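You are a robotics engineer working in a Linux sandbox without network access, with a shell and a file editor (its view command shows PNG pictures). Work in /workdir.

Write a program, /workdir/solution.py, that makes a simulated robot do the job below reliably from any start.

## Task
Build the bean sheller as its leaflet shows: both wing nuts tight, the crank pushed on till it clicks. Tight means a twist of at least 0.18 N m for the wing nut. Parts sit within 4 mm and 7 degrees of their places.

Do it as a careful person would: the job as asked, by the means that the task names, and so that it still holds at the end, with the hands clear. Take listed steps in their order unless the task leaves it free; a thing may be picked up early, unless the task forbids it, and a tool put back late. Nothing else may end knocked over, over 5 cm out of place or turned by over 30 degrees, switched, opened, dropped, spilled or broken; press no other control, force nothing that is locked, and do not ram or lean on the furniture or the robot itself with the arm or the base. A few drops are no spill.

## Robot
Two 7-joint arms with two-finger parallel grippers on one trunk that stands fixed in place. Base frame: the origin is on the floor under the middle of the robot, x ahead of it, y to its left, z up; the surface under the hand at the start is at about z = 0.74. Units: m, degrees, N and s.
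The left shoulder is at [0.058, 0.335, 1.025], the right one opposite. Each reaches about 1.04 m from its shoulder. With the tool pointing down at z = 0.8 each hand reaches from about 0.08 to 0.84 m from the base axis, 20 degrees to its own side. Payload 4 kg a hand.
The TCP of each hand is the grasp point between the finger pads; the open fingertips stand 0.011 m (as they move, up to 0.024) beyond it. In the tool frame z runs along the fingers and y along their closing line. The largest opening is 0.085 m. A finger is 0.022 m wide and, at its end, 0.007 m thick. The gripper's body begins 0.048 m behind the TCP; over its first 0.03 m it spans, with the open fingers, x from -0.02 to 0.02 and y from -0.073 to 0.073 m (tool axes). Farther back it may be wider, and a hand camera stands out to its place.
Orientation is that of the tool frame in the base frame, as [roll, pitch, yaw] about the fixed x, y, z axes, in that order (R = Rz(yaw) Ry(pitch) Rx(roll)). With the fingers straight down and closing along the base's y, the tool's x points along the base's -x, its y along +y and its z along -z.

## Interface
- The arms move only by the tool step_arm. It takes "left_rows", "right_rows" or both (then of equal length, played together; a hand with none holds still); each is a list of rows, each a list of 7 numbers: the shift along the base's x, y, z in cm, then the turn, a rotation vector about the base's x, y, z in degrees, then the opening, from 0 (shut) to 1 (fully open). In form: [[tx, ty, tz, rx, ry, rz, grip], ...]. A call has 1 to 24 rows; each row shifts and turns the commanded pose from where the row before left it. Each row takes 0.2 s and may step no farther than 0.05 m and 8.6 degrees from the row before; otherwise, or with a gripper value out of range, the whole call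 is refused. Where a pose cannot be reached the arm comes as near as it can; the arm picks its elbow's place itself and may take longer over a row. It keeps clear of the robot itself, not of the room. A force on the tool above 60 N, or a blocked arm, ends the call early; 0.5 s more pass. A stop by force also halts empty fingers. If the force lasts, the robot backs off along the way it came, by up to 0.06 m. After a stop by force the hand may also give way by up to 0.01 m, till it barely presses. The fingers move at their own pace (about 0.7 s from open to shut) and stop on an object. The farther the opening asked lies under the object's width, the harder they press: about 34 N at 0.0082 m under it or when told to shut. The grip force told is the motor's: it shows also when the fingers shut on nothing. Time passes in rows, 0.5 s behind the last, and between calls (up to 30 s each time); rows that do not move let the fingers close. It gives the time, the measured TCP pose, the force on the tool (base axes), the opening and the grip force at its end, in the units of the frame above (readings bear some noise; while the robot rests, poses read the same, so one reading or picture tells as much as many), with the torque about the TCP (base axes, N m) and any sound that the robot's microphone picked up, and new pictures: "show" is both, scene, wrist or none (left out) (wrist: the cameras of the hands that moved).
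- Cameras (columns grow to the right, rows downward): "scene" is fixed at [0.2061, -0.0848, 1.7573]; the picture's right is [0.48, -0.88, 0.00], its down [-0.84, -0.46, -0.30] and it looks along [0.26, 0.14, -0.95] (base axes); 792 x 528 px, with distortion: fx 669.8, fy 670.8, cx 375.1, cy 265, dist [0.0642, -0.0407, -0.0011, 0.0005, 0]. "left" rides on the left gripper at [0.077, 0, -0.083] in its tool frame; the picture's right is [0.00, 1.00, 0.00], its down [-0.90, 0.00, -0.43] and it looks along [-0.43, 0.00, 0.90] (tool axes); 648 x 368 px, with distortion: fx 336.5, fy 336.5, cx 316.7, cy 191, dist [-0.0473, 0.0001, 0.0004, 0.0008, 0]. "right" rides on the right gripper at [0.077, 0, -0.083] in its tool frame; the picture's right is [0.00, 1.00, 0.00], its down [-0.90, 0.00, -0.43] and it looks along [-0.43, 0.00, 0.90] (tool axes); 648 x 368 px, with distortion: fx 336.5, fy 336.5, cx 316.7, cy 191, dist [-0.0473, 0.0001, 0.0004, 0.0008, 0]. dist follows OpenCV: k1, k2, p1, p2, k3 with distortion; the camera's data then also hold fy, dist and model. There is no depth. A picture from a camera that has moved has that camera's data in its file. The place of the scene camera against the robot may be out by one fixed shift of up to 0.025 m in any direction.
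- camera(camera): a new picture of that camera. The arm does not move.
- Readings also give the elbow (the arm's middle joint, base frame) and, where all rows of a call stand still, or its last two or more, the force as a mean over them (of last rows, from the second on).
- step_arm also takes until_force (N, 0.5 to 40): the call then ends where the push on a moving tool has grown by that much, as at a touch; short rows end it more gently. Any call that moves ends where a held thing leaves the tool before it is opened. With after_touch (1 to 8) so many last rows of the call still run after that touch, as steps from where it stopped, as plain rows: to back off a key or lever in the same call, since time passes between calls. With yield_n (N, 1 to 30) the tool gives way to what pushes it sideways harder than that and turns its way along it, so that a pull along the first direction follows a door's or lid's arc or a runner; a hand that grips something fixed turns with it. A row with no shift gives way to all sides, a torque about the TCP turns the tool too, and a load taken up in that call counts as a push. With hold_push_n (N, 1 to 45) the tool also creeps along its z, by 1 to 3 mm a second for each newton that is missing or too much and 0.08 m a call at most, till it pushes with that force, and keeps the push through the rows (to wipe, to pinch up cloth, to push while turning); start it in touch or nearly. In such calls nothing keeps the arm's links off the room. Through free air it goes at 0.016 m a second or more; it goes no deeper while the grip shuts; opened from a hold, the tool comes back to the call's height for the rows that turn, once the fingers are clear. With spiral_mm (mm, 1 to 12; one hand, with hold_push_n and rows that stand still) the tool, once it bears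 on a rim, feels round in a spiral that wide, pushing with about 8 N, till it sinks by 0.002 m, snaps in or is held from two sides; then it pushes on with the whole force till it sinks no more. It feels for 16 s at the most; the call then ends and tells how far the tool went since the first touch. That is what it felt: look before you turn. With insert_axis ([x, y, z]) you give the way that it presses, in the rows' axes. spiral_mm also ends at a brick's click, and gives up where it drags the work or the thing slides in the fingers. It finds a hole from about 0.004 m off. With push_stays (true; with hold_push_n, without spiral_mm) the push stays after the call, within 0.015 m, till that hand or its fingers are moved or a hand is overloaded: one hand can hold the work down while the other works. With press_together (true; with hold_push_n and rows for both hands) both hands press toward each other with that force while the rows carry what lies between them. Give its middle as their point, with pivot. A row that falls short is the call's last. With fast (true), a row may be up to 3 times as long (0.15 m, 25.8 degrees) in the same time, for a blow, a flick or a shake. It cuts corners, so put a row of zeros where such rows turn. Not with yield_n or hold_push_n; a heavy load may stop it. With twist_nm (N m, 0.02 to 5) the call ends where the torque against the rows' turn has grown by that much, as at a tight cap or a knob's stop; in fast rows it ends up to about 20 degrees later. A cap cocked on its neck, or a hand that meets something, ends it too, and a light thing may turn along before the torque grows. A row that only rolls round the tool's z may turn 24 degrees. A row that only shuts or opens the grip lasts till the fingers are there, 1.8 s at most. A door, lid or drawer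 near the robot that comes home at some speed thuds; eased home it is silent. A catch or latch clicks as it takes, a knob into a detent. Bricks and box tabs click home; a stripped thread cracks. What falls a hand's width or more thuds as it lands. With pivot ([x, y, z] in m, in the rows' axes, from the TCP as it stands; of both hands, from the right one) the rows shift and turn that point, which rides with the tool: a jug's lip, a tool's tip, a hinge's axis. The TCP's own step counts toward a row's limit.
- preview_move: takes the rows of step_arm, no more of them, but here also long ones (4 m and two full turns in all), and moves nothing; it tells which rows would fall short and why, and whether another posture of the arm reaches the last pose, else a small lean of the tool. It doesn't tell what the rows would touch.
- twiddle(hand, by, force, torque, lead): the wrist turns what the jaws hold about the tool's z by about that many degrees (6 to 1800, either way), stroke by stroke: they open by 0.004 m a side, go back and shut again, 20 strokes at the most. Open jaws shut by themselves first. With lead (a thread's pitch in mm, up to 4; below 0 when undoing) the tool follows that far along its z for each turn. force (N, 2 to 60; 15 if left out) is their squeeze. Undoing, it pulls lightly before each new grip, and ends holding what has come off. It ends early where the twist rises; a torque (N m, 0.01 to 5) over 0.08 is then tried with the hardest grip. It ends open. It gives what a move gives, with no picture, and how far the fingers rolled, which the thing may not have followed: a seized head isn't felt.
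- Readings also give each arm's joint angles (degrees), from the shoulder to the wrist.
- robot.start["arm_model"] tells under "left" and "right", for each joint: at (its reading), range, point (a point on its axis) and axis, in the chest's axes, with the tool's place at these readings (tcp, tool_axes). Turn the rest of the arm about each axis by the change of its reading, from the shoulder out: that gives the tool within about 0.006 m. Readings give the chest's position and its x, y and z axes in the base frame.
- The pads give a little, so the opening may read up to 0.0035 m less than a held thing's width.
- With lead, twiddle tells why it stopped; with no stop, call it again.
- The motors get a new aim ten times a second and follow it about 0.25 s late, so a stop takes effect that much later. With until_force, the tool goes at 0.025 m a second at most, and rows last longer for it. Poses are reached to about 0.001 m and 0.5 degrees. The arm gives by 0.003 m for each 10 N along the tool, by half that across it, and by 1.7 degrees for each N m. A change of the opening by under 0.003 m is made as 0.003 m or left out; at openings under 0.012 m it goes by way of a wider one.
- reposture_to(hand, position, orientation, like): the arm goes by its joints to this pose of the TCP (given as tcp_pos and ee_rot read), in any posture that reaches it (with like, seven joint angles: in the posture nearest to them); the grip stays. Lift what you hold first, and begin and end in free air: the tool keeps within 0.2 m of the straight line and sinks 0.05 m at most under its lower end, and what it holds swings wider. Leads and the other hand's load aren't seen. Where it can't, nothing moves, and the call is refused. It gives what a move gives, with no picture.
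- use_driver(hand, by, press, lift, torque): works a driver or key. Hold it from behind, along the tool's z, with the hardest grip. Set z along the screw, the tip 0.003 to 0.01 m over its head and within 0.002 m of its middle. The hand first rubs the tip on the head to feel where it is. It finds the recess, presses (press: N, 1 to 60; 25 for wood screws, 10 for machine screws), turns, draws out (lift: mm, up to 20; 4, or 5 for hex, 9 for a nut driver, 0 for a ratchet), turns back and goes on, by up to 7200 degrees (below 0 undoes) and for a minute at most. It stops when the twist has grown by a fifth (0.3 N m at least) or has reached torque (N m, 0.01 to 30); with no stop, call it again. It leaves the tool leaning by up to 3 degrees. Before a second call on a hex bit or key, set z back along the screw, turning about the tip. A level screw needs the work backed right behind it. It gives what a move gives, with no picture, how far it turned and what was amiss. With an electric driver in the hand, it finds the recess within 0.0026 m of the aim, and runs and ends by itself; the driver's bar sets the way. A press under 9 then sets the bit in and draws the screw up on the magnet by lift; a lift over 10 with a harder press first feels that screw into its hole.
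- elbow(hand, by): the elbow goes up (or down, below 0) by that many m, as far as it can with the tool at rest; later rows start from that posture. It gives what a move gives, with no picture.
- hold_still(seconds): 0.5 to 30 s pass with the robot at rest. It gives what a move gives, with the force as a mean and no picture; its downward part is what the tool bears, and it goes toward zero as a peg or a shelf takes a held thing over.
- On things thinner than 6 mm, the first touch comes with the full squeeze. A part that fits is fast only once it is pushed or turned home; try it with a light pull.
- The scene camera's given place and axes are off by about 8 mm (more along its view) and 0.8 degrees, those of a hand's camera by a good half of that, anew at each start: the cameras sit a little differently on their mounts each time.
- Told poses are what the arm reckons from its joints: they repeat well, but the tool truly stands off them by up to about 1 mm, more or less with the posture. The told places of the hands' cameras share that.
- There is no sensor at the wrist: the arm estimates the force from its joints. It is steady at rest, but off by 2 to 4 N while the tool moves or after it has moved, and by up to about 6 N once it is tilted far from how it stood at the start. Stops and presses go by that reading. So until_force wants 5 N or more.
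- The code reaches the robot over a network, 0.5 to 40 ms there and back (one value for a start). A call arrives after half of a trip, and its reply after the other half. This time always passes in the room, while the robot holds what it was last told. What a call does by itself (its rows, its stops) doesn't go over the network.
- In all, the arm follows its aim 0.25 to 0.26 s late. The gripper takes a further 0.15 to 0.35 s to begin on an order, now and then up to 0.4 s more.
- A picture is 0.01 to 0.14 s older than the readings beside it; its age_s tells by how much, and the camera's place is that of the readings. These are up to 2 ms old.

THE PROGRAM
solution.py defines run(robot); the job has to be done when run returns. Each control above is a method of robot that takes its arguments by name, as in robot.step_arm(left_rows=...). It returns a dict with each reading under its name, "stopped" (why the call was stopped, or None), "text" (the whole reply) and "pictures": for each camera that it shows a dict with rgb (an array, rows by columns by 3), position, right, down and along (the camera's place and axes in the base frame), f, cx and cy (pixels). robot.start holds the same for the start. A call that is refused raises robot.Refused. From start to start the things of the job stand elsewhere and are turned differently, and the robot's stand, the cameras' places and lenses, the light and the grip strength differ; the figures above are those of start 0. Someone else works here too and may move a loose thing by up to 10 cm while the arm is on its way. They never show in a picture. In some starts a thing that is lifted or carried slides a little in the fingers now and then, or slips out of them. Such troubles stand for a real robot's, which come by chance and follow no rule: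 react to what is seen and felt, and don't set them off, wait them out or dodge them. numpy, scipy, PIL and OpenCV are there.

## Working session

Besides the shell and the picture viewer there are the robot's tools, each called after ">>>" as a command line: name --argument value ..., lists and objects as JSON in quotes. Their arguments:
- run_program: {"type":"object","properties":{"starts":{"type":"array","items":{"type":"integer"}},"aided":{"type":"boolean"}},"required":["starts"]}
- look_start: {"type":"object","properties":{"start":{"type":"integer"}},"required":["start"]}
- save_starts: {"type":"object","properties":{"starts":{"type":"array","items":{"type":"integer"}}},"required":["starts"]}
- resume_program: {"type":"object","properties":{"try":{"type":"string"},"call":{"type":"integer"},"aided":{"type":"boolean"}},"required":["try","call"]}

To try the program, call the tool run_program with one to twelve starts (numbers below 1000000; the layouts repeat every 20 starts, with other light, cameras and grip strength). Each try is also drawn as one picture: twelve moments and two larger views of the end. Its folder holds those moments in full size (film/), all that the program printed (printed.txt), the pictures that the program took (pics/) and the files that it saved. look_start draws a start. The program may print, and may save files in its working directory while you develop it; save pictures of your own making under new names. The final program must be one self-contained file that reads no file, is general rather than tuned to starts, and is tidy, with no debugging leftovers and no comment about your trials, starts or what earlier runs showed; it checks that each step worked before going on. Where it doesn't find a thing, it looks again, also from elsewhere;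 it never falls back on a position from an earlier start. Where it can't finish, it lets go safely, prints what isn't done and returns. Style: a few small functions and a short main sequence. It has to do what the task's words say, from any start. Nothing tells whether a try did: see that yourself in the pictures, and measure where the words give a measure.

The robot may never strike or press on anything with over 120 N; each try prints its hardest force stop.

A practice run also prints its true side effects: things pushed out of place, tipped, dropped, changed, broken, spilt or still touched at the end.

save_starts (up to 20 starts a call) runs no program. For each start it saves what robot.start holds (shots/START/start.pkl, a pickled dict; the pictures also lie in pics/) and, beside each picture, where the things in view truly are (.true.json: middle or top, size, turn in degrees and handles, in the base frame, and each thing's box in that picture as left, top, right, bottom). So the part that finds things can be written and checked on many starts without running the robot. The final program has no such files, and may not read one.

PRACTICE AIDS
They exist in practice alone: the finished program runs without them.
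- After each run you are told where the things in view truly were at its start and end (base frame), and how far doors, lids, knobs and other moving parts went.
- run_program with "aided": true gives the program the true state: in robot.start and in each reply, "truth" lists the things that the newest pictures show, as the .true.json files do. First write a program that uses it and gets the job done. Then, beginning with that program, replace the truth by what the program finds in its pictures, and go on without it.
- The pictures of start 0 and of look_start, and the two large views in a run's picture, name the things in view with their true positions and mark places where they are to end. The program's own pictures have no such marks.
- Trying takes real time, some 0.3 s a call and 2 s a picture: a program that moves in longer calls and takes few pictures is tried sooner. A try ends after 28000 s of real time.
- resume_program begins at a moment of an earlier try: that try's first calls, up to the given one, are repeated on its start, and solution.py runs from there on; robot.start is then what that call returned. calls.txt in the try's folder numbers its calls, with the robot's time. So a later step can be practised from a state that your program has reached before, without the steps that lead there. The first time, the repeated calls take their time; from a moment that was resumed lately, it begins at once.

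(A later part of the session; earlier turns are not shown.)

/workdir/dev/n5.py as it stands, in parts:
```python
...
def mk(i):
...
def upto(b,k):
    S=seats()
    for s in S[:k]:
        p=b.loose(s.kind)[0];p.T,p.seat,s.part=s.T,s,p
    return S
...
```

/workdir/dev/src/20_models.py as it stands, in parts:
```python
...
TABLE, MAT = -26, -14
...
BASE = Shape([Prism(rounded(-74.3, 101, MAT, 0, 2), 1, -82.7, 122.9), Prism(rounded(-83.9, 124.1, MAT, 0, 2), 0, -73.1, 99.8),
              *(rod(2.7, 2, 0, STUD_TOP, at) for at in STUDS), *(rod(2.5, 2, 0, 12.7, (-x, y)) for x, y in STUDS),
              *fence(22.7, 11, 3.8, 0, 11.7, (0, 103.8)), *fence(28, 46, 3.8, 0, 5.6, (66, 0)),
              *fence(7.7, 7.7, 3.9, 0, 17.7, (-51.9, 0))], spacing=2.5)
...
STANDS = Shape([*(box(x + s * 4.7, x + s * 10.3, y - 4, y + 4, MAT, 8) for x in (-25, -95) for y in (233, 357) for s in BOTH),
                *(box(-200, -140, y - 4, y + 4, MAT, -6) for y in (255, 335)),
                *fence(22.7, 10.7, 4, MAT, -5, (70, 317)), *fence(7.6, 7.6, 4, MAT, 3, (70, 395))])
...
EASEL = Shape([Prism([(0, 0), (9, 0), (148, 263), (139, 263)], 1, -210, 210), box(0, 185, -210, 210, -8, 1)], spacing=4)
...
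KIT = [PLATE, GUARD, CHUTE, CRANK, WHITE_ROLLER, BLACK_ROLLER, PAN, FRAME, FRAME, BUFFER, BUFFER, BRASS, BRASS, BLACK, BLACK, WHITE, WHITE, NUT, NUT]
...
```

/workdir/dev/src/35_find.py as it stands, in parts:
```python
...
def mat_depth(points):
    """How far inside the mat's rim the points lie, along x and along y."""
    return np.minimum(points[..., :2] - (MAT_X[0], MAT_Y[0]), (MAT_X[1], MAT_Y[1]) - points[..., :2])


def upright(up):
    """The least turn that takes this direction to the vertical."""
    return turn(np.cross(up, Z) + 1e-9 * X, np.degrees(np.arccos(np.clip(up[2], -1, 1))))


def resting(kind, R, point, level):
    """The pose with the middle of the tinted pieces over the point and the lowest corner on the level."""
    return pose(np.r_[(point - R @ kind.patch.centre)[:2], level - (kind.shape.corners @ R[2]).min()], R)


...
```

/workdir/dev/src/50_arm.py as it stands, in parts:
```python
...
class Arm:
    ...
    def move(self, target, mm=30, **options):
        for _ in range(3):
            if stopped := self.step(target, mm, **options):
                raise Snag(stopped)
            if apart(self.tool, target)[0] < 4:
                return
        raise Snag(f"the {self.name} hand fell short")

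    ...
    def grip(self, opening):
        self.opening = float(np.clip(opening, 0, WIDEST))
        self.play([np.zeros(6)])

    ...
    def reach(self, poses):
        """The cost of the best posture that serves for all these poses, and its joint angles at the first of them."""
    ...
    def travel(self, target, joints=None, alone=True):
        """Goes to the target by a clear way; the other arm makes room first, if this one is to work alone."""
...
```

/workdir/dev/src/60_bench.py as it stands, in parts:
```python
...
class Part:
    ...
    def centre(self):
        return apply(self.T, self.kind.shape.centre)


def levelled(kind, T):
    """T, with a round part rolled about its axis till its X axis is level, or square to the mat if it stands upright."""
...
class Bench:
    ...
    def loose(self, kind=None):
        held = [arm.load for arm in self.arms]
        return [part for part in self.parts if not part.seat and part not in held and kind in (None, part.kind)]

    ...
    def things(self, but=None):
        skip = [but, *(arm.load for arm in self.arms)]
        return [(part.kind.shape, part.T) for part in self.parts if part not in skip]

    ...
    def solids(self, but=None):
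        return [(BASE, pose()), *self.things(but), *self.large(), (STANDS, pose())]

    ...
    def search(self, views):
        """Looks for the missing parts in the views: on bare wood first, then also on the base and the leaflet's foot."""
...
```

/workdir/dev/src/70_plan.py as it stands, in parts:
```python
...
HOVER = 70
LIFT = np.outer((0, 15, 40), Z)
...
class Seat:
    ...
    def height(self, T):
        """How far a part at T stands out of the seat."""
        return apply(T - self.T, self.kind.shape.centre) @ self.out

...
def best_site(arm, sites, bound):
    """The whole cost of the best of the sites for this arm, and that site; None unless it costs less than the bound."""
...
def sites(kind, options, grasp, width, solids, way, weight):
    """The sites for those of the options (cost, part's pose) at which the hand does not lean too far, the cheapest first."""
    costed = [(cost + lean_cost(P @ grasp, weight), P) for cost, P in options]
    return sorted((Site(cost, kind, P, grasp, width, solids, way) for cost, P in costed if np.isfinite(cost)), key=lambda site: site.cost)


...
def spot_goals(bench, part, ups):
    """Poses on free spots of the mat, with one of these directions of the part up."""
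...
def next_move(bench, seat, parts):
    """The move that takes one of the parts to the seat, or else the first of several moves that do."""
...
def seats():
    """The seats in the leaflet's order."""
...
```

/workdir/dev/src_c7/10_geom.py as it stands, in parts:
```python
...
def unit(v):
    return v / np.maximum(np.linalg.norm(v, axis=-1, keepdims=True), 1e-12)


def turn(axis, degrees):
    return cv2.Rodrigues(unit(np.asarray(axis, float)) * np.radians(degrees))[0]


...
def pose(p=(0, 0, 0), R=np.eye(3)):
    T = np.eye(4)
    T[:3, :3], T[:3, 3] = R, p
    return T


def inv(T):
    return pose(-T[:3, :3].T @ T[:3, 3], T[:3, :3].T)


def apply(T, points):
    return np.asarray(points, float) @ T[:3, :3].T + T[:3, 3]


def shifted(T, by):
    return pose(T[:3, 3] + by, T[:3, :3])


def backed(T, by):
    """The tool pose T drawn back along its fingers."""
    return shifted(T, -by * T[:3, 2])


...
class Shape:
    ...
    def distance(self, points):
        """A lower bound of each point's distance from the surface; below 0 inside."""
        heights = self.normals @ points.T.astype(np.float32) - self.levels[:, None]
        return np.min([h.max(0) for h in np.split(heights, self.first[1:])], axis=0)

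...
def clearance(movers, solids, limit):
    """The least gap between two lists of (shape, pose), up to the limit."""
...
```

```bash
cd /workdir/runs; grep -h "in hand" 02[45]_*/log.txt | python3 -c "
import sys,re,numpy as np
R=[]
for l in sys.stdin:
    m=re.search(r'in hand \[(.*?)\] ([\d.]+) ([\d.]+)',l);v=np.array(m.group(1).split(),float);R.append((np.linalg.norm(v[:3]),np.linalg.norm(v[3:]),float(m.group(2)),l.strip()))
print(len(R))
for r in sorted(R,key=lambda r:-r[0])[:14]: print(r[3][:170])
print()
for r in sorted(R,key=lambda r:r[2])[:10]: print(r[3][:170])
"; grep -h "pressed" 02[45]_*/log.txt | cut -c1-140
```

```text
476
[97 352s] in hand [-0.67  0.08 21.95 -0.14  0.12 -0.07] 0.51 60.0 TRUE [ 0.6  0.4 -0.2] tilt 1 vs 0
[95 294s] in hand [ 0.39 -0.02  4.49 -0.23  0.03  0.08] 0.49 60.1 TRUE [ 0.6 -0.4 -1.5] tilt 0 vs 0
[905 1911s] in hand [-0.95  0.48  4.17 -0.15 -0.39  0.07] 0.17 19.1
[138 421s] in hand [ 0.27  0.09  3.09  0.11 -2.   -0.04] 0.36 23.9 TRUE [ 1.   0.4 -0.1] tilt 0 vs 2
[360 867s] in hand [0.55 0.14 2.77 0.11 2.24 0.07] 0.37 29.0 TRUE [ 0.9 -0.1 -1. ] tilt 88 vs 2
[346 863s] in hand [-1.34 -0.2   2.03 -0.26 -1.67  0.07] 0.4 28.8 TRUE [ 1.7  0.6 -3.6] tilt 90 vs 2
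[903 1963s] in hand [-0.08  0.04  2.38 -0.26 -0.46  0.34] 0.38 35.3
[356 861s] in hand [-1.13 -0.18  1.45 -0.22 -1.34 -0.14] 0.42 28.7 TRUE [ 1.2 -0.1 -2.7] tilt 90 vs 1
[913 2027s] in hand [-0.36 -1.06  1.32 -4.36  1.79 -3.94] 0.36 35.3
[209 552s] in hand [-0.97 -0.15  1.42  0.08 -1.51  0.4 ] 0.38 29.2 TRUE [ 1.5  0.5 -2.9] tilt 90 vs 1
[213 586s] in hand [-1.03 -0.11  1.25  0.   -0.68 -0.02] 0.42 28.9 TRUE [ 2.4  1.  -2.6] tilt 90 vs 1
[212 547s] in hand [-1.3  -0.03  0.81  0.13  1.14  0.15] 0.34 29.1 TRUE [ 1.6 -0.7 -1.4] tilt 90 vs 1
[697 1559s] in hand [-0.47  0.01  1.43  0.19  0.1   0.17] 0.38 35.3
[358 857s] in hand [-0.9   0.02  1.19  0.28 -0.83  0.09] 0.39 28.8 TRUE [ 1.4  0.4 -3. ] tilt 90 vs 1

[905 1911s] in hand [-0.95  0.48  4.17 -0.15 -0.39  0.07] 0.17 19.1
[879 1918s] in hand [-0.38 -0.28  0.16 -0.4   3.68  0.87] 0.2 19.5
[871 1952s] in hand [-0.64 -0.29 -0.15 -0.04  5.42 -0.13] 0.25 19.8 TRUE [0.  0.4 0.5] tilt 90 vs 90
[385 901s] in hand [ 0.14 -0.02  0.23  0.15 -0.33  0.07] 0.27 23.9 TRUE [0.6 0.6 0.6] tilt 0 vs 0
[450 1201s] in hand [-0.37  0.03  0.37  0.08  0.7  -0.04] 0.27 24.0 TRUE [ 0.1  0.2 -0.7] tilt 2 vs 1
[437 985s] in hand [-0.61 -0.18  0.02 -0.07  2.58 -0.09] 0.28 23.9 TRUE [ 0.8 -0.6 -0.7] tilt 0 vs 3
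[418 948s] in hand [ 0.38  0.09  1.   -0.05  3.12  0.34] 0.29 23.9 TRUE [ 0.6 -0.1  2. ] tilt 1 vs 3
[375 875s] in hand [ 0.4  -0.19  0.45 -0.17 -4.26  0.52] 0.29 23.9 TRUE [-0.1 -0.   0.5] tilt 0 vs 4
[412 935s] in hand [-0.2  -0.12 -1.31 -0.06  7.05 -0.04] 0.29 23.9 TRUE [1.1 0.4 0.4] tilt 4 vs 7
[606 1528s] in hand [-0.64  0.15  0.    0.23  0.05  0.15] 0.29 2.7 TRUE [ 0.6  0.3 -2.4] tilt 1 vs 1
[477 1087s] pressed False [ 0.39  0.44 -0.76 -0.26  0.1   0.4 ] [-1.81 -2.41 10.1 ]
[540 1226s] pressed True [-0.58  1.17 -4.83 -0.16 -0.3  -0.  ] [-0.1 -0.6 -0.9]
[475 1118s] pressed False [ 1.02 -0.65 -2.43  0.32  0.21  0.01] [-0.1 -2.9  9.8]
[507 1205s] pressed False [-2.14 -1.14 -3.16 -0.42  0.19  0.01] [-0.7 -2.1 13.1]
[549 1279s] pressed True [-1.55  2.2  -4.53 -0.32 -0.41 -0.01] [-0.6 -0.9  2.2]
[521 1180s] pressed True [-1.43 -1.76 -4.08  0.1  -0.2   0.01] [-1.1 -1.1  0.9]
[563 1257s] pressed True [-0.06 -0.   -2.49  0.1   0.   -0.  ] [-2.5 -0.4  0.1]
[530 1320s] pressed False [-0.05 -0.03 -0.22  0.22  0.09 -0.  ] [-3.3  -1.01 12.3 ]
[618 1565s] pressed False [ 0.33 -0.49  0.02  0.02  0.29  0.01] [-1.4 -0.9 10.9]
[503 1216s] pressed False [ 0.27 -0.59 -3.15  0.51  0.28  0.24] [-0.1 -0.1 11.2]
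[542 1281s] pressed False [-1.27  0.35 -3.02 -0.32 -0.28  0.  ] [ 0.21  0.2  13.3 ]
[467 1054s] pressed True [-0.8   0.7  -6.18 -0.23 -0.11 -0.1 ] [-0.9  0.4 -1.4]
[501 1110s] pressed True [-0.56  1.59 -0.42  0.07 -0.11  0.1 ] [-1.1 -0.   0.8]
[495 1143s] pressed True [-0.94 -0.17 -4.38  0.1  -0.19  0.3 ] [ 0.2 -0.   1.4]
[533 1204s] pressed True [-0.95  0.68 -0.77 -0.01  0.01  0.1 ] [-0.3 -0.1  3.9]
[540 1382s] pressed True [ 1.09 -0.29 -2.48  0.12  0.4  -0.06] [-1.5  0.8  0.7]
[580 1460s] pressed True [-1.53 -0.35 -2.54 -0.22 -0.3  -0.  ] [-1.6  0.7  0.3]
[492 1093s] pressed True [-1.19  0.5  -6.04 -0.3  -0.2   0.39] [-1.01 -1.29  3.  ]
[536 1171s] pressed True [-1.03  0.58 -1.33 -0.1  -0.4   0.  ] [-1.5   0.21  2.2 ]
[487 1166s] pressed True [ 1.29  0.71 -6.    0.02  0.1   0.01] [ 1.5 -0.6  2.5]
[527 1233s] pressed True [-0.17  0.97 -4.53  0.06  0.01 -0.19] [ 3.1 -0.   1.4]
[495 1156s] pressed True [-0.48  0.15 -2.9  -0.03 -0.19  0.  ] [-0.49  1.6   0.3 ]
[536 1219s] pressed True [ 0.18 -0.03 -0.14 -0.03 -0.19  0.  ] [0.1 1.2 0. ]
```

```bash
cd /workdir/dev; cp -r src src_c8; cat tools.py ed.py; cat > h1.py <<'E'
"stable rests of each kind"
from dry import *
from scipy.spatial import ConvexHull, Delaunay
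rng=np.random.default_rng(0)
def stable(kind):
    s=kind.shape;P=rng.uniform(s.low,s.high,(200000,3));c=P[s.distance(P)<0].mean(0);H=ConvexHull(s.corners);out=[]
    eq=np.unique(H.equations.round(2),axis=0)
    for e in eq:
        n=unit(e[:3]);d=(s.corners@n).max();on=s.corners[s.corners@n>d-0.15];R=upright(-n);q=(on@R.T)[:,:2];cc=(R@c)[:2]
        try: h=ConvexHull(q)
        except Exception: continue
        m=-(h.equations[:,:2]@cc+h.equations[:,2]).max();ht=d-c@n
        if m>0.5: out.append((np.hypot(ht,m)-ht,-n,ht))
    keep=[]
    for b,u,ht in sorted(out,key=lambda o:-o[0]):
        if not any((A[:3,:3]@u)@v>0.98 for _,v,_ in keep for A in kind.alike): keep.append((b,u,ht))
    return c,keep
if __name__=='__main__':
  for kind in dict.fromkeys(KIT):
    c,keep=stable(kind);print(kind.name,c.round(1))
    for b,u,ht in keep:
        near=max((A[:3,:3]@u)@v for v in kind.rests for A in kind.alike)
        print('   up',u.round(2),'barrier %.1f height %.1f'%(b,ht),'nearest rest %.0f deg'%np.degrees(np.arccos(min(1,near))))
E
OMP_NUM_THREADS=1 python3 h1.py
```

```text
import json,glob,os,pickle,time
from PIL import Image
import numpy as np,cv2
np.set_printoptions(precision=2,suppress=True,linewidth=170)
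def loadpic(png):
    c=json.load(open(png[:-4]+'.json')); c['rgb']=np.array(Image.open(png).convert('RGB')); return c
def overlay(view,items,size=400,pad=12,others=(),crop=None,draw=True):
    P=[view.project(view.edge_points(s,T,others)[0]) for s,T in items]
    A=np.concatenate(P)
    if len(A)==0: return np.zeros((size,size,3),np.uint8)
    c=(A.min(0)+A.max(0))/2;r=(A.max(0)-A.min(0)).max()/2+pad
    if crop is not None: c,r=np.array(crop[:2],float),crop[2]
    k=size/(2*r)
    M=np.array([[-k,0,size/2+k*c[0]],[0,-k,size/2+k*c[1]]])
    im=cv2.warpAffine(view.rgb,M,(size,size),flags=cv2.INTER_CUBIC)
    im=(255*(im/255.)**0.8).astype(np.uint8)
    if draw:
      for p in A@M[:,:2].T+M[:,2]: cv2.circle(im,(int(round(p[0]*8)),int(round(p[1]*8))),7,(255,0,255),-1,cv2.LINE_AA,3)
    return im
def sheet(ims,out='/workdir/pics/a.png',cols=4):
    h=max(i.shape[0] for i in ims);w=max(i.shape[1] for i in ims)
    W=np.zeros((h*((len(ims)+cols-1)//cols),w*min(cols,len(ims)),3),np.uint8)
    for i,im in enumerate(ims): W[i//cols*h:i//cols*h+im.shape[0],i%cols*w:i%cols*w+im.shape[1]]=im
    Image.fromarray(W).save(out)
def src(*names,g=None):
    for n in names:
        for f in sorted(glob.glob(f'/workdir/dev/src/{n}*.py')): exec(compile(open(f).read(),f,'exec'),g)
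import glob
def sub(f,a,b,n=1):
    f=glob.glob(f'/workdir/dev/src/{f}*')[0] if f[0].isdigit() else f
    t=open(f).read();assert a in t,(f,a);open(f,'w').write(t.replace(a,b,n))
def cut(f,a,b,new):
    'replace from a up to (not including) b'
    f=glob.glob(f'/workdir/dev/src/{f}*')[0] if f[0].isdigit() else f
    t=open(f).read();i=t.index(a);j=t.index(b,i+1) if b else len(t);open(f,'w').write(t[:i]+new+t[j:])
top plate [ 0.  -0.1  4. ]
   up [-0. -0. -1.] barrier 24.3 height 4.0 nearest rest 180 deg
   up [0. 0. 1.] barrier 24.3 height 4.0 nearest rest 0 deg
   up [-1. -0. -0.] barrier 0.3 height 28.0 nearest rest 90 deg
   up [-0.  1. -0.] barrier 0.1 height 73.9 nearest rest 90 deg
gear guard [-0.   2.2 49.8]
   up [-0. -1. -0.] barrier 15.4 height 7.6 nearest rest 0 deg
   up [ 0.  1. -0.] barrier 2.4 height 18.0 nearest rest 0 deg
   up [ 1. -0. -0.] barrier 1.3 height 21.7 nearest rest 0 deg
   up [-1. -0. -0.] barrier 1.3 height 21.7 nearest rest 0 deg
   up [0. 0. 1.] barrier 0.6 height 49.8 nearest rest 0 deg
   up [ 0.  0. -1.] barrier 0.5 height 61.0 nearest rest 90 deg
feed chute [ 1.3 -0.2 43.7]
   up [-0. -0. -1.] barrier 11.2 height 25.3 nearest rest 112 deg
   up [ 0.   -0.93  0.37] barrier 6.9 height 22.9 nearest rest 0 deg
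   up [0.   0.93 0.37] barrier 6.9 height 22.4 nearest rest 0 deg
   up [0.95 0.   0.32] barrier 6.0 height 22.0 nearest rest 3 deg
   up [0. 0. 1.] barrier 0.4 height 43.7 nearest rest 0 deg
crank [-31.6 -27.6  -0. ]
   up [ 0.33 -0.94 -0.  ] barrier 0.4 height 18.8 nearest rest 90 deg
   up [-0.59  0.8  -0.09] barrier 0.0 height 19.8 nearest rest 85 deg
white roller [0.  9.9 0. ]
   up [-0.71  0.01 -0.71] barrier 0.2 height 15.3 nearest rest 15 deg
   up [-0.45  0.01  0.89] barrier 0.2 height 15.3 nearest rest 3 deg
   up [ 0. -1.  0.] barrier 0.1 height 92.1 nearest rest 90 deg
   up [-0.  1. -0.] barrier 0.1 height 109.9 nearest rest 90 deg
black roller [-0.  12.3 -0. ]
   up [0.71 0.01 0.71] barrier 0.2 height 15.3 nearest rest 15 deg
   up [ 0.45  0.01 -0.89] barrier 0.2 height 15.4 nearest rest 3 deg
   up [ 0. -1.  0.] barrier 0.1 height 89.7 nearest rest 90 deg
   up [-0.  1. -0.] barrier 0.1 height 90.3 nearest rest 90 deg
pod pan [-0.1  0.1  9.4]
   up [-0. -0.  1.] barrier 15.9 height 9.4 nearest rest 0 deg
   up [ 0.  0. -1.] barrier 15.0 height 16.6 nearest rest 180 deg
   up [ 1. -0. -0.] barrier 1.0 height 26.9 nearest rest 90 deg
   up [-0. -1. -0.] barrier 0.6 height 44.9 nearest rest 90 deg
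side frame [-0.   0.  52.5]
   up [-0. -1. -0.] barrier 23.0 height 8.0 nearest rest 90 deg
   up [ 1.  0. -0.] barrier 1.0 height 30.0 nearest rest 90 deg
   up [-0. -0.  1.] barrier 0.6 height 52.5 nearest rest 0 deg
   up [-0. -0. -1.] barrier 0.5 height 65.5 nearest rest 180 deg
red buffer [-0.  0.  8.]
   up [ 0. -0. -1.] barrier 3.4 height 8.0 nearest rest 0 deg
   up [ 0.45  0.89 -0.  ] barrier 0.1 height 8.1 nearest rest 3 deg
   up [ 0.71 -0.71 -0.  ] barrier 0.1 height 8.1 nearest rest 15 deg
brass bearing [-0.   0.   7.3]
   up [0. 0. 1.] barrier 6.7 height 7.3 nearest rest 0 deg
   up [ 0. -0. -1.] barrier 6.1 height 8.7 nearest rest 0 deg
   up [ 0. -1.  0.] barrier 2.0 height 12.0 nearest rest 0 deg
   up [ 1. -0. -0.] barrier 1.8 height 13.9 nearest rest 0 deg
black bearing [-0.  -0.   7.6]
   up [0. 0. 1.] barrier 6.6 height 7.6 nearest rest 0 deg
   up [-0.7   0.   -0.71] barrier 1.3 height 13.6 nearest rest 0 deg
   up [-0.  1.  0.] barrier 1.2 height 12.0 nearest rest 0 deg
   up [ 1. -0. -0.] barrier 1.0 height 13.9 nearest rest 0 deg
   up [ 0.   -0.76 -0.64] barrier 0.5 height 12.7 nearest rest 0 deg
   up [-0. -0. -1.] barrier 0.2 height 16.4 nearest rest 45 deg
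white bearing [ 0.   0.  15.5]
   up [ 0. -1.  0.] barrier 6.4 height 12.0 nearest rest 0 deg
   up [-1.  0. -0.] barrier 4.5 height 13.9 nearest rest 0 deg
   up [ 0.  0. -1.] barrier 4.1 height 15.5 nearest rest 0 deg
wing nut [ 0. -0.  7.]
   up [0. 0. 1.] barrier 3.1 height 7.0 nearest rest 0 deg
   up [-0.   -0.85 -0.52] barrier 0.1 height 7.7 nearest rest 0 deg
   up [-0. -0. -1.] barrier 0.1 height 12.2 nearest rest 59 deg
   up [ 0.16 -0.99  0.  ] barrier 0.1 height 7.4 nearest rest 8 deg
   up [ 0.16  0.99 -0.  ] barrier 0.1 height 7.4 nearest rest 8 deg
```

```bash
cd /workdir/dev; cat > k9.py <<'E'
"planner test: a part dropped near its place, in each rest"
from n5 import *
from h1 import stable
import sys
K={k.name:k for k in KIT}
tl=lambda T:int(round(np.degrees(np.arccos(np.clip(-T[2,2],-1,1)))))
def drop(b,p,up,rng,spread_=70):
    kind=p.kind;others=[(BASE,pose()),(STANDS,pose()),(EASEL,b.leaflet),*b.things(p)]
    for _ in range(300):
        at=p.centre+np.r_[rng.uniform(-spread_,spread_,2),0];R=turn(Z,rng.uniform(0,360))@upright(up)
        T=resting(kind,R,at,0);C=apply(T,kind.shape.corners);low=C[C[:,2]<1.5];d=mat_depth(low).min(1);dd=mat_depth(C).min(1)
        if (d>0).all(): T=shifted(T,Z*MAT)
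        elif (dd<0).all(): T=shifted(T,Z*TABLE)
        else: continue
        if apply(T,kind.shape.corners)[:,0].min()>-250 and clearance([(kind.shape,T)],others,3)>=2: return T
def solve(b,R,seat,p):
    out=[]
    for k in range(7):
        t0=time.time()
        try: m=next_move(b,seat,[p])
        except Snag as e: return False,out+['NOWAY']
        a=m.arm;err=''
        if not m.end:
            m.part.moved=True;kind=m.part.kind;a.load,a.hold=m.part,inv(m.start.tool)@m.start.part;R.w=m.start.width;a.grip(0)
            goals=[(c,T@A) for c,T in spot_goals(b,a.load,kind.rests) for A in kind.alike]+[(c+3,T) for c,T in spot_goals(b,a.load,[m.start.part[2,:3]])]
            e=best_site(a,sites(kind,goals,inv(a.hold),a.width,b.solids(),LIFT,.5),np.inf);a.load=None;R.w=0;a.grip(85)
            if e: m.part.T=e[1].part
            out.append(f"ROUGH {kind.name} {m.cost:.0f} up {m.part.T[2,:3].round(1)}{'' if e else ' NOROOM'}");continue
        try:
            a.grip(m.start.opening);a.travel(backed(m.start.tool,HOVER),m.start.reach(a)[1]);a.move(m.start.tool)
            R.w=m.start.width;a.grip(0);a.load,a.hold=m.part,inv(m.start.tool)@m.start.part;a.move(shifted(a.tool,Z*25))
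            top=shifted(m.end.tool,(seat.way[0]+seat.out*20-Z*seat.height(m.end.part)) if m.seat else Z*35)
            j=a.reach([top,m.end.tool])[1];a.travel(top,m.end.reach(a)[1] if j is None else j);a.move(m.end.tool)
        except Snag as e: err=' SNAG '+str(e);a.snags.append((m.end if a.load else m.start).tool)
        a.load=None;R.w=0;a.grip(m.end.opening)
        if not err: a.move(backed(a.tool,HOVER));m.part.T=m.end.part
        out.append(f"{a.name[0]} c{m.cost:.0f} w{m.start.width} {tl(m.start.tool)}>{tl(m.end.tool)} {'SEAT' if m.seat else m.end.part[2,:3].round(1)} {time.time()-t0:.0f}s{err}")
        if m.seat and not err: return True,out
    return False,out
def case(args):
    name,up,seed=args;rng=np.random.default_rng(seed);kind=K[name];b,R=mk(int(rng.integers(20)))
    k=next(i for i,s in enumerate(seats()) if s.kind is kind);S=upto(b,k);p=b.loose(kind)[0]
    if (T:=drop(b,p,unit(np.array(up,float)),rng)) is None: return f'{name} {up} no place'
    p.T=levelled(kind,T);c=p.centre.round();ok,out=solve(b,R,S[k],p)
    return f"{'ok  ' if ok else 'FAIL'} {name} {np.round(up,1)} #{seed} at {c} yaw {np.degrees(np.arctan2(*T[1::-1,int(abs(up[0])>.9)])):.0f}: "+' | '.join(out)
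if __name__=='__main__':
    from multiprocessing import Pool
    cv2.setNumThreads(1);n=int(sys.argv[1]);names=[k for k in K if any(a in k for a in sys.argv[2:])] or list(K);jobs=[]
    extra={'side frame':[Y,X],'feed chute':[-Z],'pod pan':[-Z]}
    for name in names:
        ups=list(K[name].rests)+[u for u in extra.get(name,[]) if not any(u@v>.99 for v in K[name].rests)]
        jobs+=[(name,tuple(u),1000*j+s) for j,u in enumerate(ups) for s in range(n)]
    with Pool(2) as p:
        for t in p.imap(case,jobs): print(t,flush=True)
E
OMP_NUM_THREADS=1 timeout 560 python3 k9.py 3 chute frame pan 2>&1 | cut -c1-220
```

```text
ok   feed chute [0. 0. 1.] #0 at [ 34. 402.  20.] yaw 63: l c1 w56 0>0 SEAT 0s
ok   feed chute [0. 0. 1.] #1 at [240. 296.   8.] yaw -18: l c4 w56 15>15 SEAT 1s
ok   feed chute [0. 0. 1.] #2 at [ 45. 390.  20.] yaw 33: l c1 w56 0>0 SEAT 0s
ok   feed chute [-0.9  0.   0.4] #1000 at [143. 424.  -6.] yaw 41: l c10 w56 8>60 SEAT 2s
ok   feed chute [-0.9  0.   0.4] #1001 at [179. 313.  -6.] yaw 50: l c21 w14 52>52 [-0.9  0.   0.4] 29s | r c8 w56 23>45 SEAT 1s
ok   feed chute [-0.9  0.   0.4] #1002 at [222. 319.  -6.] yaw -138: l c7 w56 53>15 SEAT 1s
ok   feed chute [0.9 0.  0.4] #2000 at [160. 422.  -3.] yaw -174: l c6 w56 23>45 [0. 0. 1.] 3s | r c2 w56 0>0 SEAT 0s
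ok   feed chute [0.9 0.  0.4] #2001 at [182. 356.  -3.] yaw 89: l c12 w56 53>15 SEAT 1s
ok   feed chute [0.9 0.  0.4] #2002 at [ 28. 282.   9.] yaw 32: l c15 w56 53>15 SEAT 1s
FAIL feed chute [ 0.  -0.9  0.4] #3000 at [138. 428.  -7.] yaw -106: ROUGH feed chute 0 up [ 0.  -0.9  0.4] | ROUGH wing nut 2 up [0. 1. 0.] | NOWAY
FAIL feed chute [ 0.  -0.9  0.4] #3001 at [187. 410.  -7.] yaw -101: ROUGH feed chute 1 up [ 0.  -0.9  0.4] | NOWAY
FAIL feed chute [ 0.  -0.9  0.4] #3002 at [193. 383.  -7.] yaw 150: ROUGH feed chute 2 up [ 0.  -0.9  0.4] | ROUGH wing nut 3 up [0. 1. 0.] | NOWAY
FAIL feed chute [0.  0.9 0.4] #4000 at [143. 443.  -7.] yaw 60: ROUGH feed chute 0 up [0.  0.9 0.4] | NOWAY
FAIL feed chute [0.  0.9 0.4] #4001 at [ 31. 342.   5.] yaw 166: ROUGH feed chute 1 up [0.  0.9 0.4] | ROUGH wing nut 3 up [0. 1. 0.] | NOWAY
FAIL feed chute [0.  0.9 0.4] #4002 at [  1. 317.   5.] yaw -69: ROUGH feed chute 1 up [0.  0.9 0.4] | NOWAY
ok   feed chute [-0. -0. -1.] #5000 at [182. 280.   8.] yaw 175: ROUGH feed chute 1 up [ 0.  0. -1.] | l c22 w14 60>52 [-0.9  0.   0.4] 38s | l c8 w56 53>15 SEAT 1s
ok   feed chute [-0. -0. -1.] #5001 at [ 19. 378.  20.] yaw -45: l c23 w14 60>52 [-0.9  0.   0.4] 37s | l c8 w56 53>15 SEAT 2s
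ok   feed chute [-0. -0. -1.] #5002 at [  8. 384.  20.] yaw -51: l c22 w14 60>52 [-0.9  0.   0.4] 38s | l c8 w56 23>45 SEAT 1s
ok   pod pan [0. 0. 1.] #0 at [-186.    9.   -1.] yaw 6: l c5 w3 0>0 SEAT 1s
ok   pod pan [0. 0. 1.] #1 at [-139.  -61.   -1.] yaw 119: l c6 w3 0>0 SEAT 1s
ok   pod pan [0. 0. 1.] #2 at [-161.  127.   -1.] yaw 68: l c6 w3 0>0 SEAT 1s
FAIL pod pan [-0. -0. -1.] #1000 at [-139.  121.   -1.] yaw 73: ROUGH pod pan 1 up [ 0.  0. -1.] | ROUGH wing nut 3 up [0. 1. 0.] | NOWAY
FAIL pod pan [-0. -0. -1.] #1001 at [-156.   16.   -1.] yaw 23: ROUGH pod pan 2 up [ 0.  0. -1.] | NOWAY
FAIL pod pan [-0. -0. -1.] #1002 at [-166.  -13.   -1.] yaw 85: ROUGH pod pan 3 up [ 0.  0. -1.] | NOWAY
ok   side frame [0. 0. 1.] #0 at [ 93. 271.  45.] yaw -138: l c2 w60 0>0 SEAT 1s
ok   side frame [0. 0. 1.] #1 at [ 44. 239.  45.] yaw -62: l c7 w16 0>0 SEAT 1s
ok   side frame [0. 0. 1.] #2 at [  8. 218.  45.] yaw -123: l c2 w60 0>0 SEAT 0s
ok   side frame [0. 1. 0.] #1000 at [ 57. 236.  -6.] yaw 99: ROUGH side frame 0 up [0. 0. 1.] | ROUGH side frame 4 up [0. 1. 0.] | l c20 w60 30>60 SEAT 2s
FAIL side frame [0. 1. 0.] #1001 at [ 60. 268.  -6.] yaw -88: ROUGH side frame 5 up [0. 1. 0.] | ROUGH pod pan 1 up [0. 0. 1.] | NOWAY
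ok   side frame [0. 1. 0.] #1002 at [ 50. 190.  -6.] yaw 92: ROUGH side frame 4 up [0. 1. 0.] | l c18 w60 30>60 SEAT 2s
ok   side frame [1. 0. 0.] #2000 at [ 16. 315.  16.] yaw 178: l c18 w16 45>45 SEAT 2s
ok   side frame [1. 0. 0.] #2001 at [ 61. 164.  16.] yaw -64: ROUGH side frame 1 up [1. 0. 0.] | l c16 w16 60>30 SEAT 1s
ok   side frame [1. 0. 0.] #2002 at [ 65. 244.  16.] yaw -123: ROUGH side frame 2 up [1. 0. 0.] | l c18 w16 60>30 SEAT 2s
```

```bash
cd /workdir/runs; sed -n '250,335p' 025_start49/log.txt | grep -v "wings\|twist" | cut -c1-210; echo; sed -n '290,312p' 025_start51/log.txt | grep -v "wings\|twist" | cut -c1-210; echo; sed -n '282,300p' 025_start41/log.txt | cut -c1-210
```

```text
[692 1697s] sink None [-0.18  0.89  0.54 -0.2   0.16  0.06] [0.2 0.7 1.9]
[692 1697s] let go [-0.18  0.89  0.54 -0.2   0.16  0.06] [0.2 0.7 1.9]
[698 1712s] seated [-0.01  0.3   1.18 -0.15 -0.78  0.15] 0.49 1.75 TRUE [ 0.  -0.3 -0.2] tilt 1 vs 1
[699 1713s] == saved 14 top plate
[706 1734s] studied wing nut 68.65 0.08 225.04 0.28 [-0.26 16.7  -1.25] 
[714 1766s] studied wing nut 102.34 0.11 261.65 0.29 [-5.84 15.67  0.12] 
[714 1766s] move wing nut right 27.3 [ -25.36 -164.93   14.09  176.81   32.02   -2.89] [-159.15   -0.57   14.57  -63.5  -153.31   -8.36] False wing nut 19
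[717 1786s] before grasp [ 0.05  0.21  0.02 -0.08  0.05 -0.12] 0.38 
[724 1796s] gripped 10.7 3.1 [-0.8 -0.3  3.7] [ 1.86 -0.06 -2.96 -0.07  0.35 -0.33]
[724 1796s] SNAG the wing nut is not between the fingers
[736 1840s] gone wing nut
[736 1840s] found wing nut [ -33.47 -166.6    -2.31   20.75 -148.97  -84.02] 0.26
[742 1871s] studied wing nut 299.23 0.32 296.15 0.32 [-0.21 -0.07 -0.45] 
[742 1871s] move wing nut left 18.0 [ -37.15 -153.86   11.24  109.15  143.13    0.  ] [-159.98   85.14   11.9  -109.54 -109.51  -30.7 ] False wing nut 35.3
[747 1903s] before grasp [-0.05  0.03 -0.01 -0.1  -0.05  0.21] 0.34 
[750 1910s] skim -1.87 [-0.6  2.   2.9]
[755 1914s] gripped 36.0 29.1 [-1.3  1.3 -0.6] [ 0.32  0.24 -0.54  0.18 -0.29 -0.04]
[757 1916s] in hand [ 0.14 -0.15  0.6  -0.02 -0.88  0.15] 0.38 36.0 
[761 1927s] set down stopped in row 20 (left hand): the force on the tool changed [-0.29 -0.65  0.09  0.06 -0.23 -0.06] [-0.5  1.6  1.3]
[768 1947s] studied wing nut 226.03 0.23 293.75 0.33 [ -0.48 -16.58  -0.53] 
[768 1947s] move wing nut left 11.6 [-161.3   105.69    9.93  101.43  100.39  -42.01] [-168.08  -14.93   10.79 -127.1   -75.74  -53.16] False wing nut 35.3
[772 1960s] before grasp [ 0.3   0.57 -0.05  0.1  -0.15 -0.12] 0.32 
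[775 1967s] skim 0.47 [-1.7  0.3 -0.9]
[780 1972s] gripped 35.2 32.8 [-1.9 -0.5 -0.5] [ 0.14 -0.63 -0.09 -0.06  0.02 -0.04]
[782 1973s] in hand [-0.01  0.22 -0.07 -0.38 -0.4   0.3 ] 0.41 35.2 
[786 1989s] set down stopped in row 21 (left hand): the force on the tool changed [-0.55 -0.31  0.24 -0.24  0.    0.03] [-0.6  2.4  0.4]
[793 2009s] studied wing nut 228.83 0.3 227.15 0.29 [ 0.21 -0.19 -0.73] 
[793 2009s] move wing nut left 1.5 [-159.22   -0.72   16.41 -166.62  -67.78   -0.4 ] [  20.     62.    161.91  127.28 -127.28    0.  ] True wing nut 35.3
[796 2020s] before grasp [ 0.17  0.22 -0.03  0.21 -0.08 -0.65] 0.34 
[803 2029s] gripped 35.5 36.5 [-2.   0.6  0.8] [-0.19 -0.33  0.45 -0.02  0.13 -0.26]
[805 2031s] in hand [-0.21  0.04  0.3   0.22 -0.7   0.27] 0.39 35.5 
[809 2042s] in hand [-0.35 -0.13  0.4  -0.25  0.32  0.02] 0.37 35.5 
[809 2042s] base seen [ 0.35 -0.01 -0.09  0.09  0.04 -0.02] 0.54
[816 2050s] sink stopped in row 7 (left hand): the force on the tool changed  [-0.15  0.44 -0.09  0.01 -0.02  0.1 ] [-1.7  0.6 -0.5]
[816 2050s] let go [-0.15  0.44 -0.09  0.01 -0.02  0.1 ] [-1.7  0.6 -0.5]
[822 2065s] seated [ 0.15 -0.13 -0.71  0.09  0.02  0.09] 0.36 -0.7 
[934 2266s] stopped True 175.29 [ 20.02  61.99 162.39   7.25 179.82   0.81] 
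[939 2284s] seated [ 0.03  0.51  0.11 -0.04  0.27  4.53] 0.35 0.19 
[940 2285s] == saved 15 wing nut
[940 2285s] move wing nut left 30.2 [ -73.56 -116.53   13.8   179.86   -0.13   -2.9 ] [-159.15   -0.57   14.57  -63.5  -153.31   -8.36] False wing nut 19
[944 2297s] before grasp [-0.06  0.23 -0.01  0.04  0.07  0.88] 0.39 
[951 2306s] gripped 10.7 18.4 [-0.3  0.1  4.4] [ 0.72  1.51 -2.74  0.   -0.26  0.12]
[951 2306s] SNAG the wing nut is not between the fingers
[972 2395s] studied wing nut 110.06 0.12 246.41 0.28 [ -1.34 179.71  -0.37] 
[972 2395s] move wing nut right 4.1 [ -86.47 -115.39   17.05 -157.19  -65.11  -27.72] None False wing nut 30.79
[975 2408s] before grasp [-0.31 -0.35 -0.18 -0.25  0.08  0.32] 0.4 
[982 2418s] gripped 4.5 32.4 [ 2.09 -8.31 16.4 ] [ 1.51  9.75 -8.2  -0.94  0.35  0.5 ]
[984 2421s] SNAG there is no room to put the wing nut down
[998 2469s] found wing nut [ -76.24 -120.67  -14.18    0.19    0.24   43.76] 0.26
[1005 2498s] studied wing nut 229.8 0.28 229.74 0.28 [ 0.02 -0.08  0.5 ] 
[1005 2498s] move wing nut right 9.4 [ -82.97 -114.44   19.62  159.38  -67.2    20.62] [-26.63 -55.37 165.08 159.83 -66.2   21.04] True wing nut 35.3
[1009 2512s] before grasp [-0.57  0.33 -0.01 -0.22 -0.06 -0.42] 0.3 
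[1016 2521s] gripped 35.5 30.6 [ 0.2 -0.5  0.9] [-0.48  0.08  0.05  0.07  0.01  0.16]
[1018 2523s] in hand [-0.26  0.05  0.5   0.2   0.81 -0.03] 0.41 35.5 
[1022 2527s] in hand [-0.21  0.    0.19 -0.1   0.45 -0.18] 0.36 35.5 
[1022 2527s] base seen [-0.1  -0.55  0.78 -0.15 -0.07  0.05] 0.56
[1029 2536s] sink None [ 0.5   0.62 -0.87 -0.1  -0.12  0.01] [-0.9  1.6  2.3]
[1029 2536s] let go [ 0.5   0.62 -0.87 -0.1  -0.12  0.01] [-0.9  1.6  2.3]
[1035 2543s] seated [ 0.21  0.72 -0.24 -0.56  0.26  0.11] 0.39 -0.06 

[906 1980s] gripped 19.6 24.9 [2.3  0.49 2.  ] [ 0.29  0.44  0.26 -0.    0.02  0.2 ]
[908 1982s] in hand [ 0.29 -0.39  0.18 -0.74  0.59  1.  ] 0.39 19.6 
[910 2000s] set down stopped in row 21 (left hand): the force on the tool changed [ 0.17  0.1  -0.23 -0.35  0.36 -0.18] [2.1 0.7 0.9]
[917 2020s] studied wing nut 68.76 0.09 241.23 0.3 [ 110.02 -120.79   -1.06] 
[917 2020s] move wing nut right 11.3 [-168.22   13.72    9.93   58.42  124.32  -24.2 ] [-167.8    14.44   10.9   127.32  -75.95   52.78] False wing nut 35.3
[921 2046s] before grasp [-0.9   1.38 -0.25 -0.23  0.23  0.37] 0.25 
[924 2052s] skim 1.52 [-1.2   0.41  0.4 ]
[929 2058s] gripped 27.2 12.1 [-6.3   0.65  8.1 ] [-1.05  0.02 -3.84 -0.56  0.2   0.14]
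[929 2058s] SNAG the wing nut is not between the fingers
[946 2109s] studied wing nut 72.98 0.08 250.22 0.34 [-15.84 -31.24  -6.12] 
[946 2109s] move wing nut right 14.3 [-164.88   10.69   12.03  138.35  -81.67   37.07] [-158.11    2.03   14.27  165.71   68.64   -1.32] False wing nut 35.3
[950 2130s] before grasp [-0.11  1.12 -0.09 -0.27 -0.08 -0.22] 0.26 
[953 2136s] skim 0.91 [-2.39  1.42  1.  ]
[958 2141s] gripped 35.6 25.2 [-2.48  2.52 -0.8 ] [-0.44 -0.05  0.24 -0.21  0.1   0.19]
[960 2142s] in hand [ 0.17 -0.2   0.27  0.35  1.8  -0.18] 0.38 35.6 
[962 2155s] set down stopped in row 20 (right hand): the force on the tool change [ 0.24 -0.43  0.76 -0.1   0.11  0.05] [-2.   -0.48  2.2 ]
[970 2184s] studied wing nut 201.84 0.23 286.69 0.33 [-11.84 -11.6    0.67] 
[970 2184s] move wing nut left 10.7 [-172.37  -11.37    9.93 -140.3   -59.03  -58.11] [-174.32   -7.75   10.98  -33.4   131.85   13.74] False wing nut 35.3
[973 2199s] before grasp [-0.41 -0.49 -0.13 -0.09  0.01  0.11] 0.35 
[976 2206s] skim 1.18 [ 0.8 -0.   2.2]
[981 2211s] gripped 35.1 28.8 [1.5 0.1 0.4] [-0.49 -0.26  1.12 -0.06  0.19 -0.23]
[983 2213s] in hand [-0.21 -0.01  0.53 -0.75 -1.39  0.2 ] 0.38 35.1 
[985 2229s] set down stopped in row 20 (left hand): the force on the tool changed [-0.16 -0.2   0.95 -0.27 -0.14 -0.16] [1.9 0.6 1.3]

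[865 1893s] seated [ 0.44 -0.7  -0.72 -0.58 -0.72  7.71] 0.32 -0.48 
[866 1894s] == saved 15 wing nut
[866 1894s] move wing nut right 30.3 [  25.09 -424.3     3.   -130.83  107.81    2.49] [-159.43  -89.15   14.57   63.5  -153.31    8.36] False wing nut 19
[870 1907s] before grasp [ 0.1  -1.27  0.14  0.01 -0.09  0.62] 0.34 
[877 1916s] gripped 19.5 27.1 [-0.2  0.2 -0.3] [ 0.03  0.06  0.45 -0.23  0.29 -0.03]
[879 1918s] in hand [-0.38 -0.28  0.16 -0.4   3.68  0.87] 0.2 19.5 
[883 1930s] SNAG the wing nut has left the fingers
[895 1982s] found wing nut [-162.31  -84.46   -6.56   90.85   22.54   47.84] 0.32
[899 2006s] studied wing nut 270.98 0.31 267.49 0.31 [-0.14 -0.13  0.35] 
[899 2006s] move wing nut right 11.0 [-144.71 -101.93    9.93  -52.38 -126.46  -21.7 ] [-167.55   14.07   10.96   71.24  119.08  -29.36] False wing nut 35.3
[903 2014s] before grasp [ 0.12  0.15 -0.05  0.05 -0.04  0.38] 0.3 
[906 2020s] skim 1.37 [ 0.4  0.6 -0.1]
[911 2025s] gripped 35.7 26.4 [-0.9  1.3 -1.9] [ 0.54  0.03  0.03  0.07 -0.08 -0.11]
[913 2027s] in hand [-0.36 -1.06  1.32 -4.36  1.79 -3.94] 0.36 35.3 
[917 2043s] set down stopped in row 19 (right hand): the force on the tool change [-0.01 -0.34  1.1  -0.05  0.16  0.16] [-0.6 -1.8  0.9]
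[925 2077s] studied wing nut 217.12 0.29 219.3 0.3 [ 0.17 -0.21 -4.83] 
[925 2077s] move wing nut right 1.6 [-159.51    1.09   16.19 -163.03   75.73   -0.21] [ -20.    -62.    161.91  127.28 -127.28    0.  ] True wing nut 35.3
[930 2095s] before grasp [-0.5  -0.68 -0.01  0.04 -0.06 -0.67] 0.32 
[937 2104s] gripped 35.7 29.5 [-0.6  0.4 -0.8] [-0.74  0.1   0.17  0.18  0.05  0.06]
```

```bash
cd /workdir/runs; for d in 02[45]_*; do echo -n "$d: "; python3 - $d <<'E'
import sys,re
n=0;out=[]
for l in open(sys.argv[1]+'/log.txt'):
    if '] move ' in l: n+=1
    if '== saved' in l and 'survey' not in l: out.append(n);n=0
print(out,n)
E
done; grep -h "move wing nut" 02[45]_*/log.txt | awk '{print $NF}' | sort | uniq -c; grep -h -A7 "move wing nut.* 19$" 02[45]_*/log.txt | grep "move\|gripped\|SNAG\|studied\|in hand" | cut -c1-170
```

```text
024_start0: [1, 1, 1, 1, 1, 1, 1, 1, 1, 1, 1, 2, 1, 1, 1, 2, 2, 1, 1] 0
024_start22: [1, 1, 1, 1, 1, 1, 1, 1, 1, 1, 1] 10
024_start23: [1, 1, 1, 1, 1, 1, 2, 1, 1, 1, 1, 1, 1, 1, 1, 2, 3, 3, 1] 0
024_start27: [1, 1, 1, 2, 1, 1, 1, 1, 1, 2, 1, 1, 1, 1, 1, 2, 3] 1
024_start28: [1, 1, 1, 1, 1, 1, 2, 1, 1, 1, 2, 3, 1, 1, 1, 2, 2, 1, 2] 0
024_start36: [1, 1, 1, 2, 1, 1, 1, 1, 1, 1, 1, 1, 1, 1, 1, 2, 3, 1, 1] 0
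025_start41: [1, 1, 1, 1, 1, 1, 1, 1, 1, 1, 1, 1, 1, 1, 2, 3, 3, 3, 2] 0
025_start45: [1, 1, 1, 1, 1, 1, 2, 1, 1, 1, 1, 1, 1, 1, 1, 2, 3, 1, 1] 0
025_start49: [1, 1, 1, 1, 1, 2, 3, 1, 1, 1, 1, 1, 1, 1, 1, 4, 3, 3, 2] 0
025_start51: [1, 1, 1, 2, 1, 1, 1, 1, 1, 1, 1, 1, 1, 1, 1, 3, 6, 3, 1] 0
025_start52: [1, 1, 1, 1, 1, 1, 1, 1, 1, 1, 1, 1, 1] 3
025_start53: [1, 1, 1, 1, 2, 1, 1, 1, 1, 1, 1, 1, 1, 1, 1, 2, 3, 1, 1] 0
      8 19
      1 30.79
      1 31.33
     22 35.3
     13 False
     10 True
[659 1449s] move wing nut right 27.4 [ -21.69 -209.95   14.76  -28.27 -160.94   -4.4 ] [-163.04   -3.32   14.11  -68.88  166.3     0.  ] False wing nut 19
[669 1473s] gripped 19.5 28.2 [-1.5 -0.6  0.4] [-0.36 -0.53 -0.19  0.11 -0.28 -0.32]
[671 1475s] in hand [ 0.35  0.42  0.17  0.56  1.37 -0.98] 0.31 19.5 
[683 1526s] studied wing nut 212.14 0.22 302.56 0.32 [-118.97  111.75    0.88] 
[683 1526s] move wing nut right 10.9 [-172.21    9.64    9.93  143.44  -54.2    59.42] [-164.76   15.78   10.93   83.54  112.46  -34.53] False wing nut 35.3
[866 1894s] move wing nut right 30.3 [  25.09 -424.3     3.   -130.83  107.81    2.49] [-159.43  -89.15   14.57   63.5  -153.31    8.36] False wing nut 19
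[877 1916s] gripped 19.5 27.1 [-0.2  0.2 -0.3] [ 0.03  0.06  0.45 -0.23  0.29 -0.03]
[879 1918s] in hand [-0.38 -0.28  0.16 -0.4   3.68  0.87] 0.2 19.5 
[883 1930s] SNAG the wing nut has left the fingers
[899 2006s] studied wing nut 270.98 0.31 267.49 0.31 [-0.14 -0.13  0.35] 
[899 2006s] move wing nut right 11.0 [-144.71 -101.93    9.93  -52.38 -126.46  -21.7 ] [-167.55   14.07   10.96   71.24  119.08  -29.36] False wing nut 35.3
[854 1846s] move wing nut right 27.5 [ -38.83 -182.43   15.1   133.02  119.52   -2.24] [-155.89    3.82   14.37   63.5  -153.31    8.36] False wing nut 19
[866 1866s] gripped 19.6 30.2 [ 0.1 -0.3  1.6] [-0.4   0.29  0.11 -0.28 -0.18 -0.03]
[868 1868s] in hand [ 0.33  0.5   0.17 -0.55  0.5   1.16] 0.35 19.6 
[880 1920s] studied wing nut 93.24 0.1 257.4 0.32 [-112.46  118.2    -0.33] 
[880 1920s] move wing nut right 10.9 [-173.      8.87    9.93  138.63  -61.47   57.42] [-174.34    7.68   10.96   33.06  131.83  -13.63] False wing nut 35.3
[714 1766s] move wing nut right 27.3 [ -25.36 -164.93   14.09  176.81   32.02   -2.89] [-159.15   -0.57   14.57  -63.5  -153.31   -8.36] False wing nut 19
[724 1796s] gripped 10.7 3.1 [-0.8 -0.3  3.7] [ 1.86 -0.06 -2.96 -0.07  0.35 -0.33]
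[724 1796s] SNAG the wing nut is not between the fingers
[742 1871s] studied wing nut 299.23 0.32 296.15 0.32 [-0.21 -0.07 -0.45] 
[742 1871s] move wing nut left 18.0 [ -37.15 -153.86   11.24  109.15  143.13    0.  ] [-159.98   85.14   11.9  -109.54 -109.51  -30.7 ] False wing nut 35.3
[940 2285s] move wing nut left 30.2 [ -73.56 -116.53   13.8   179.86   -0.13   -2.9 ] [-159.15   -0.57   14.57  -63.5  -153.31   -8.36] False wing nut 19
[951 2306s] gripped 10.7 18.4 [-0.3  0.1  4.4] [ 0.72  1.51 -2.74  0.   -0.26  0.12]
[951 2306s] SNAG the wing nut is not between the fingers
[972 2395s] studied wing nut 110.06 0.12 246.41 0.28 [ -1.34 179.71  -0.37] 
[972 2395s] move wing nut right 4.1 [ -86.47 -115.39   17.05 -157.19  -65.11  -27.72] None False wing nut 30.79
[982 2418s] gripped 4.5 32.4 [ 2.09 -8.31 16.4 ] [ 1.51  9.75 -8.2  -0.94  0.35  0.5 ]
[669 1449s] move wing nut right 27.8 [ -69.84 -388.64   14.22   40.88 -158.02    5.93] [-163.04    3.32   14.11  -68.88 -166.3    -0.  ] False wing nut 19
[679 1484s] gripped 19.6 28.3 [-1.88  2.21  1.7 ] [ 0.03  0.4   0.04 -0.26 -0.04 -0.12]
[681 1486s] in hand [ 0.45 -0.29  0.42  0.    0.49  0.98] 0.34 19.6 
[693 1540s] studied wing nut 201.45 0.24 286.8 0.33 [118.42 112.72  -0.97] 
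[693 1540s] move wing nut left 10.7 [-172.64  -10.54    9.93 -142.91  -55.05  -59.19] [-174.12   -7.66   10.98  -33.46  131.84   13.77] False wing nut 35.3
[896 1962s] move wing nut left 27.8 [-164.45   -1.2    14.13   43.55  173.09   -0.69] [-160.57   -0.85   14.57 -159.83  -66.2   -21.04] False wing nut 19
[906 1980s] gripped 19.6 24.9 [2.3  0.49 2.  ] [ 0.29  0.44  0.26 -0.    0.02  0.2 ]
[908 1982s] in hand [ 0.29 -0.39  0.18 -0.74  0.59  1.  ] 0.39 19.6 
[917 2020s] studied wing nut 68.76 0.09 241.23 0.3 [ 110.02 -120.79   -1.06] 
[917 2020s] move wing nut right 11.3 [-168.22   13.72    9.93   58.42  124.32  -24.2 ] [-167.8    14.44   10.9   127.32  -75.95   52.78] False wing nut 35.3
[857 1858s] move wing nut left 28.6 [-118.36 -120.09   14.74  179.22  -13.91   -3.  ] [-159.8   -95.61   14.37 -119.27 -119.27  -15.7 ] False wing nut 19
[869 1879s] gripped 19.5 36.1 [-1.7  0.8  1.5] [ 0.23  0.38 -0.21  0.11 -0.11 -0.13]
[871 1880s] in hand [-1.01 -0.4   0.31  0.38  3.4  -0.4 ] 0.4 20.1 
[887 1925s] studied wing nut 167.54 0.16 279.32 0.3 [163.22   2.67   0.32] 
[887 1925s] move wing nut left 11.5 [-175.31  -87.89    9.93 -165.62   -2.69  -68.6 ] [-174.49  -97.78   10.92  -33.13  131.69   13.71] False wing nut 35.3
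```

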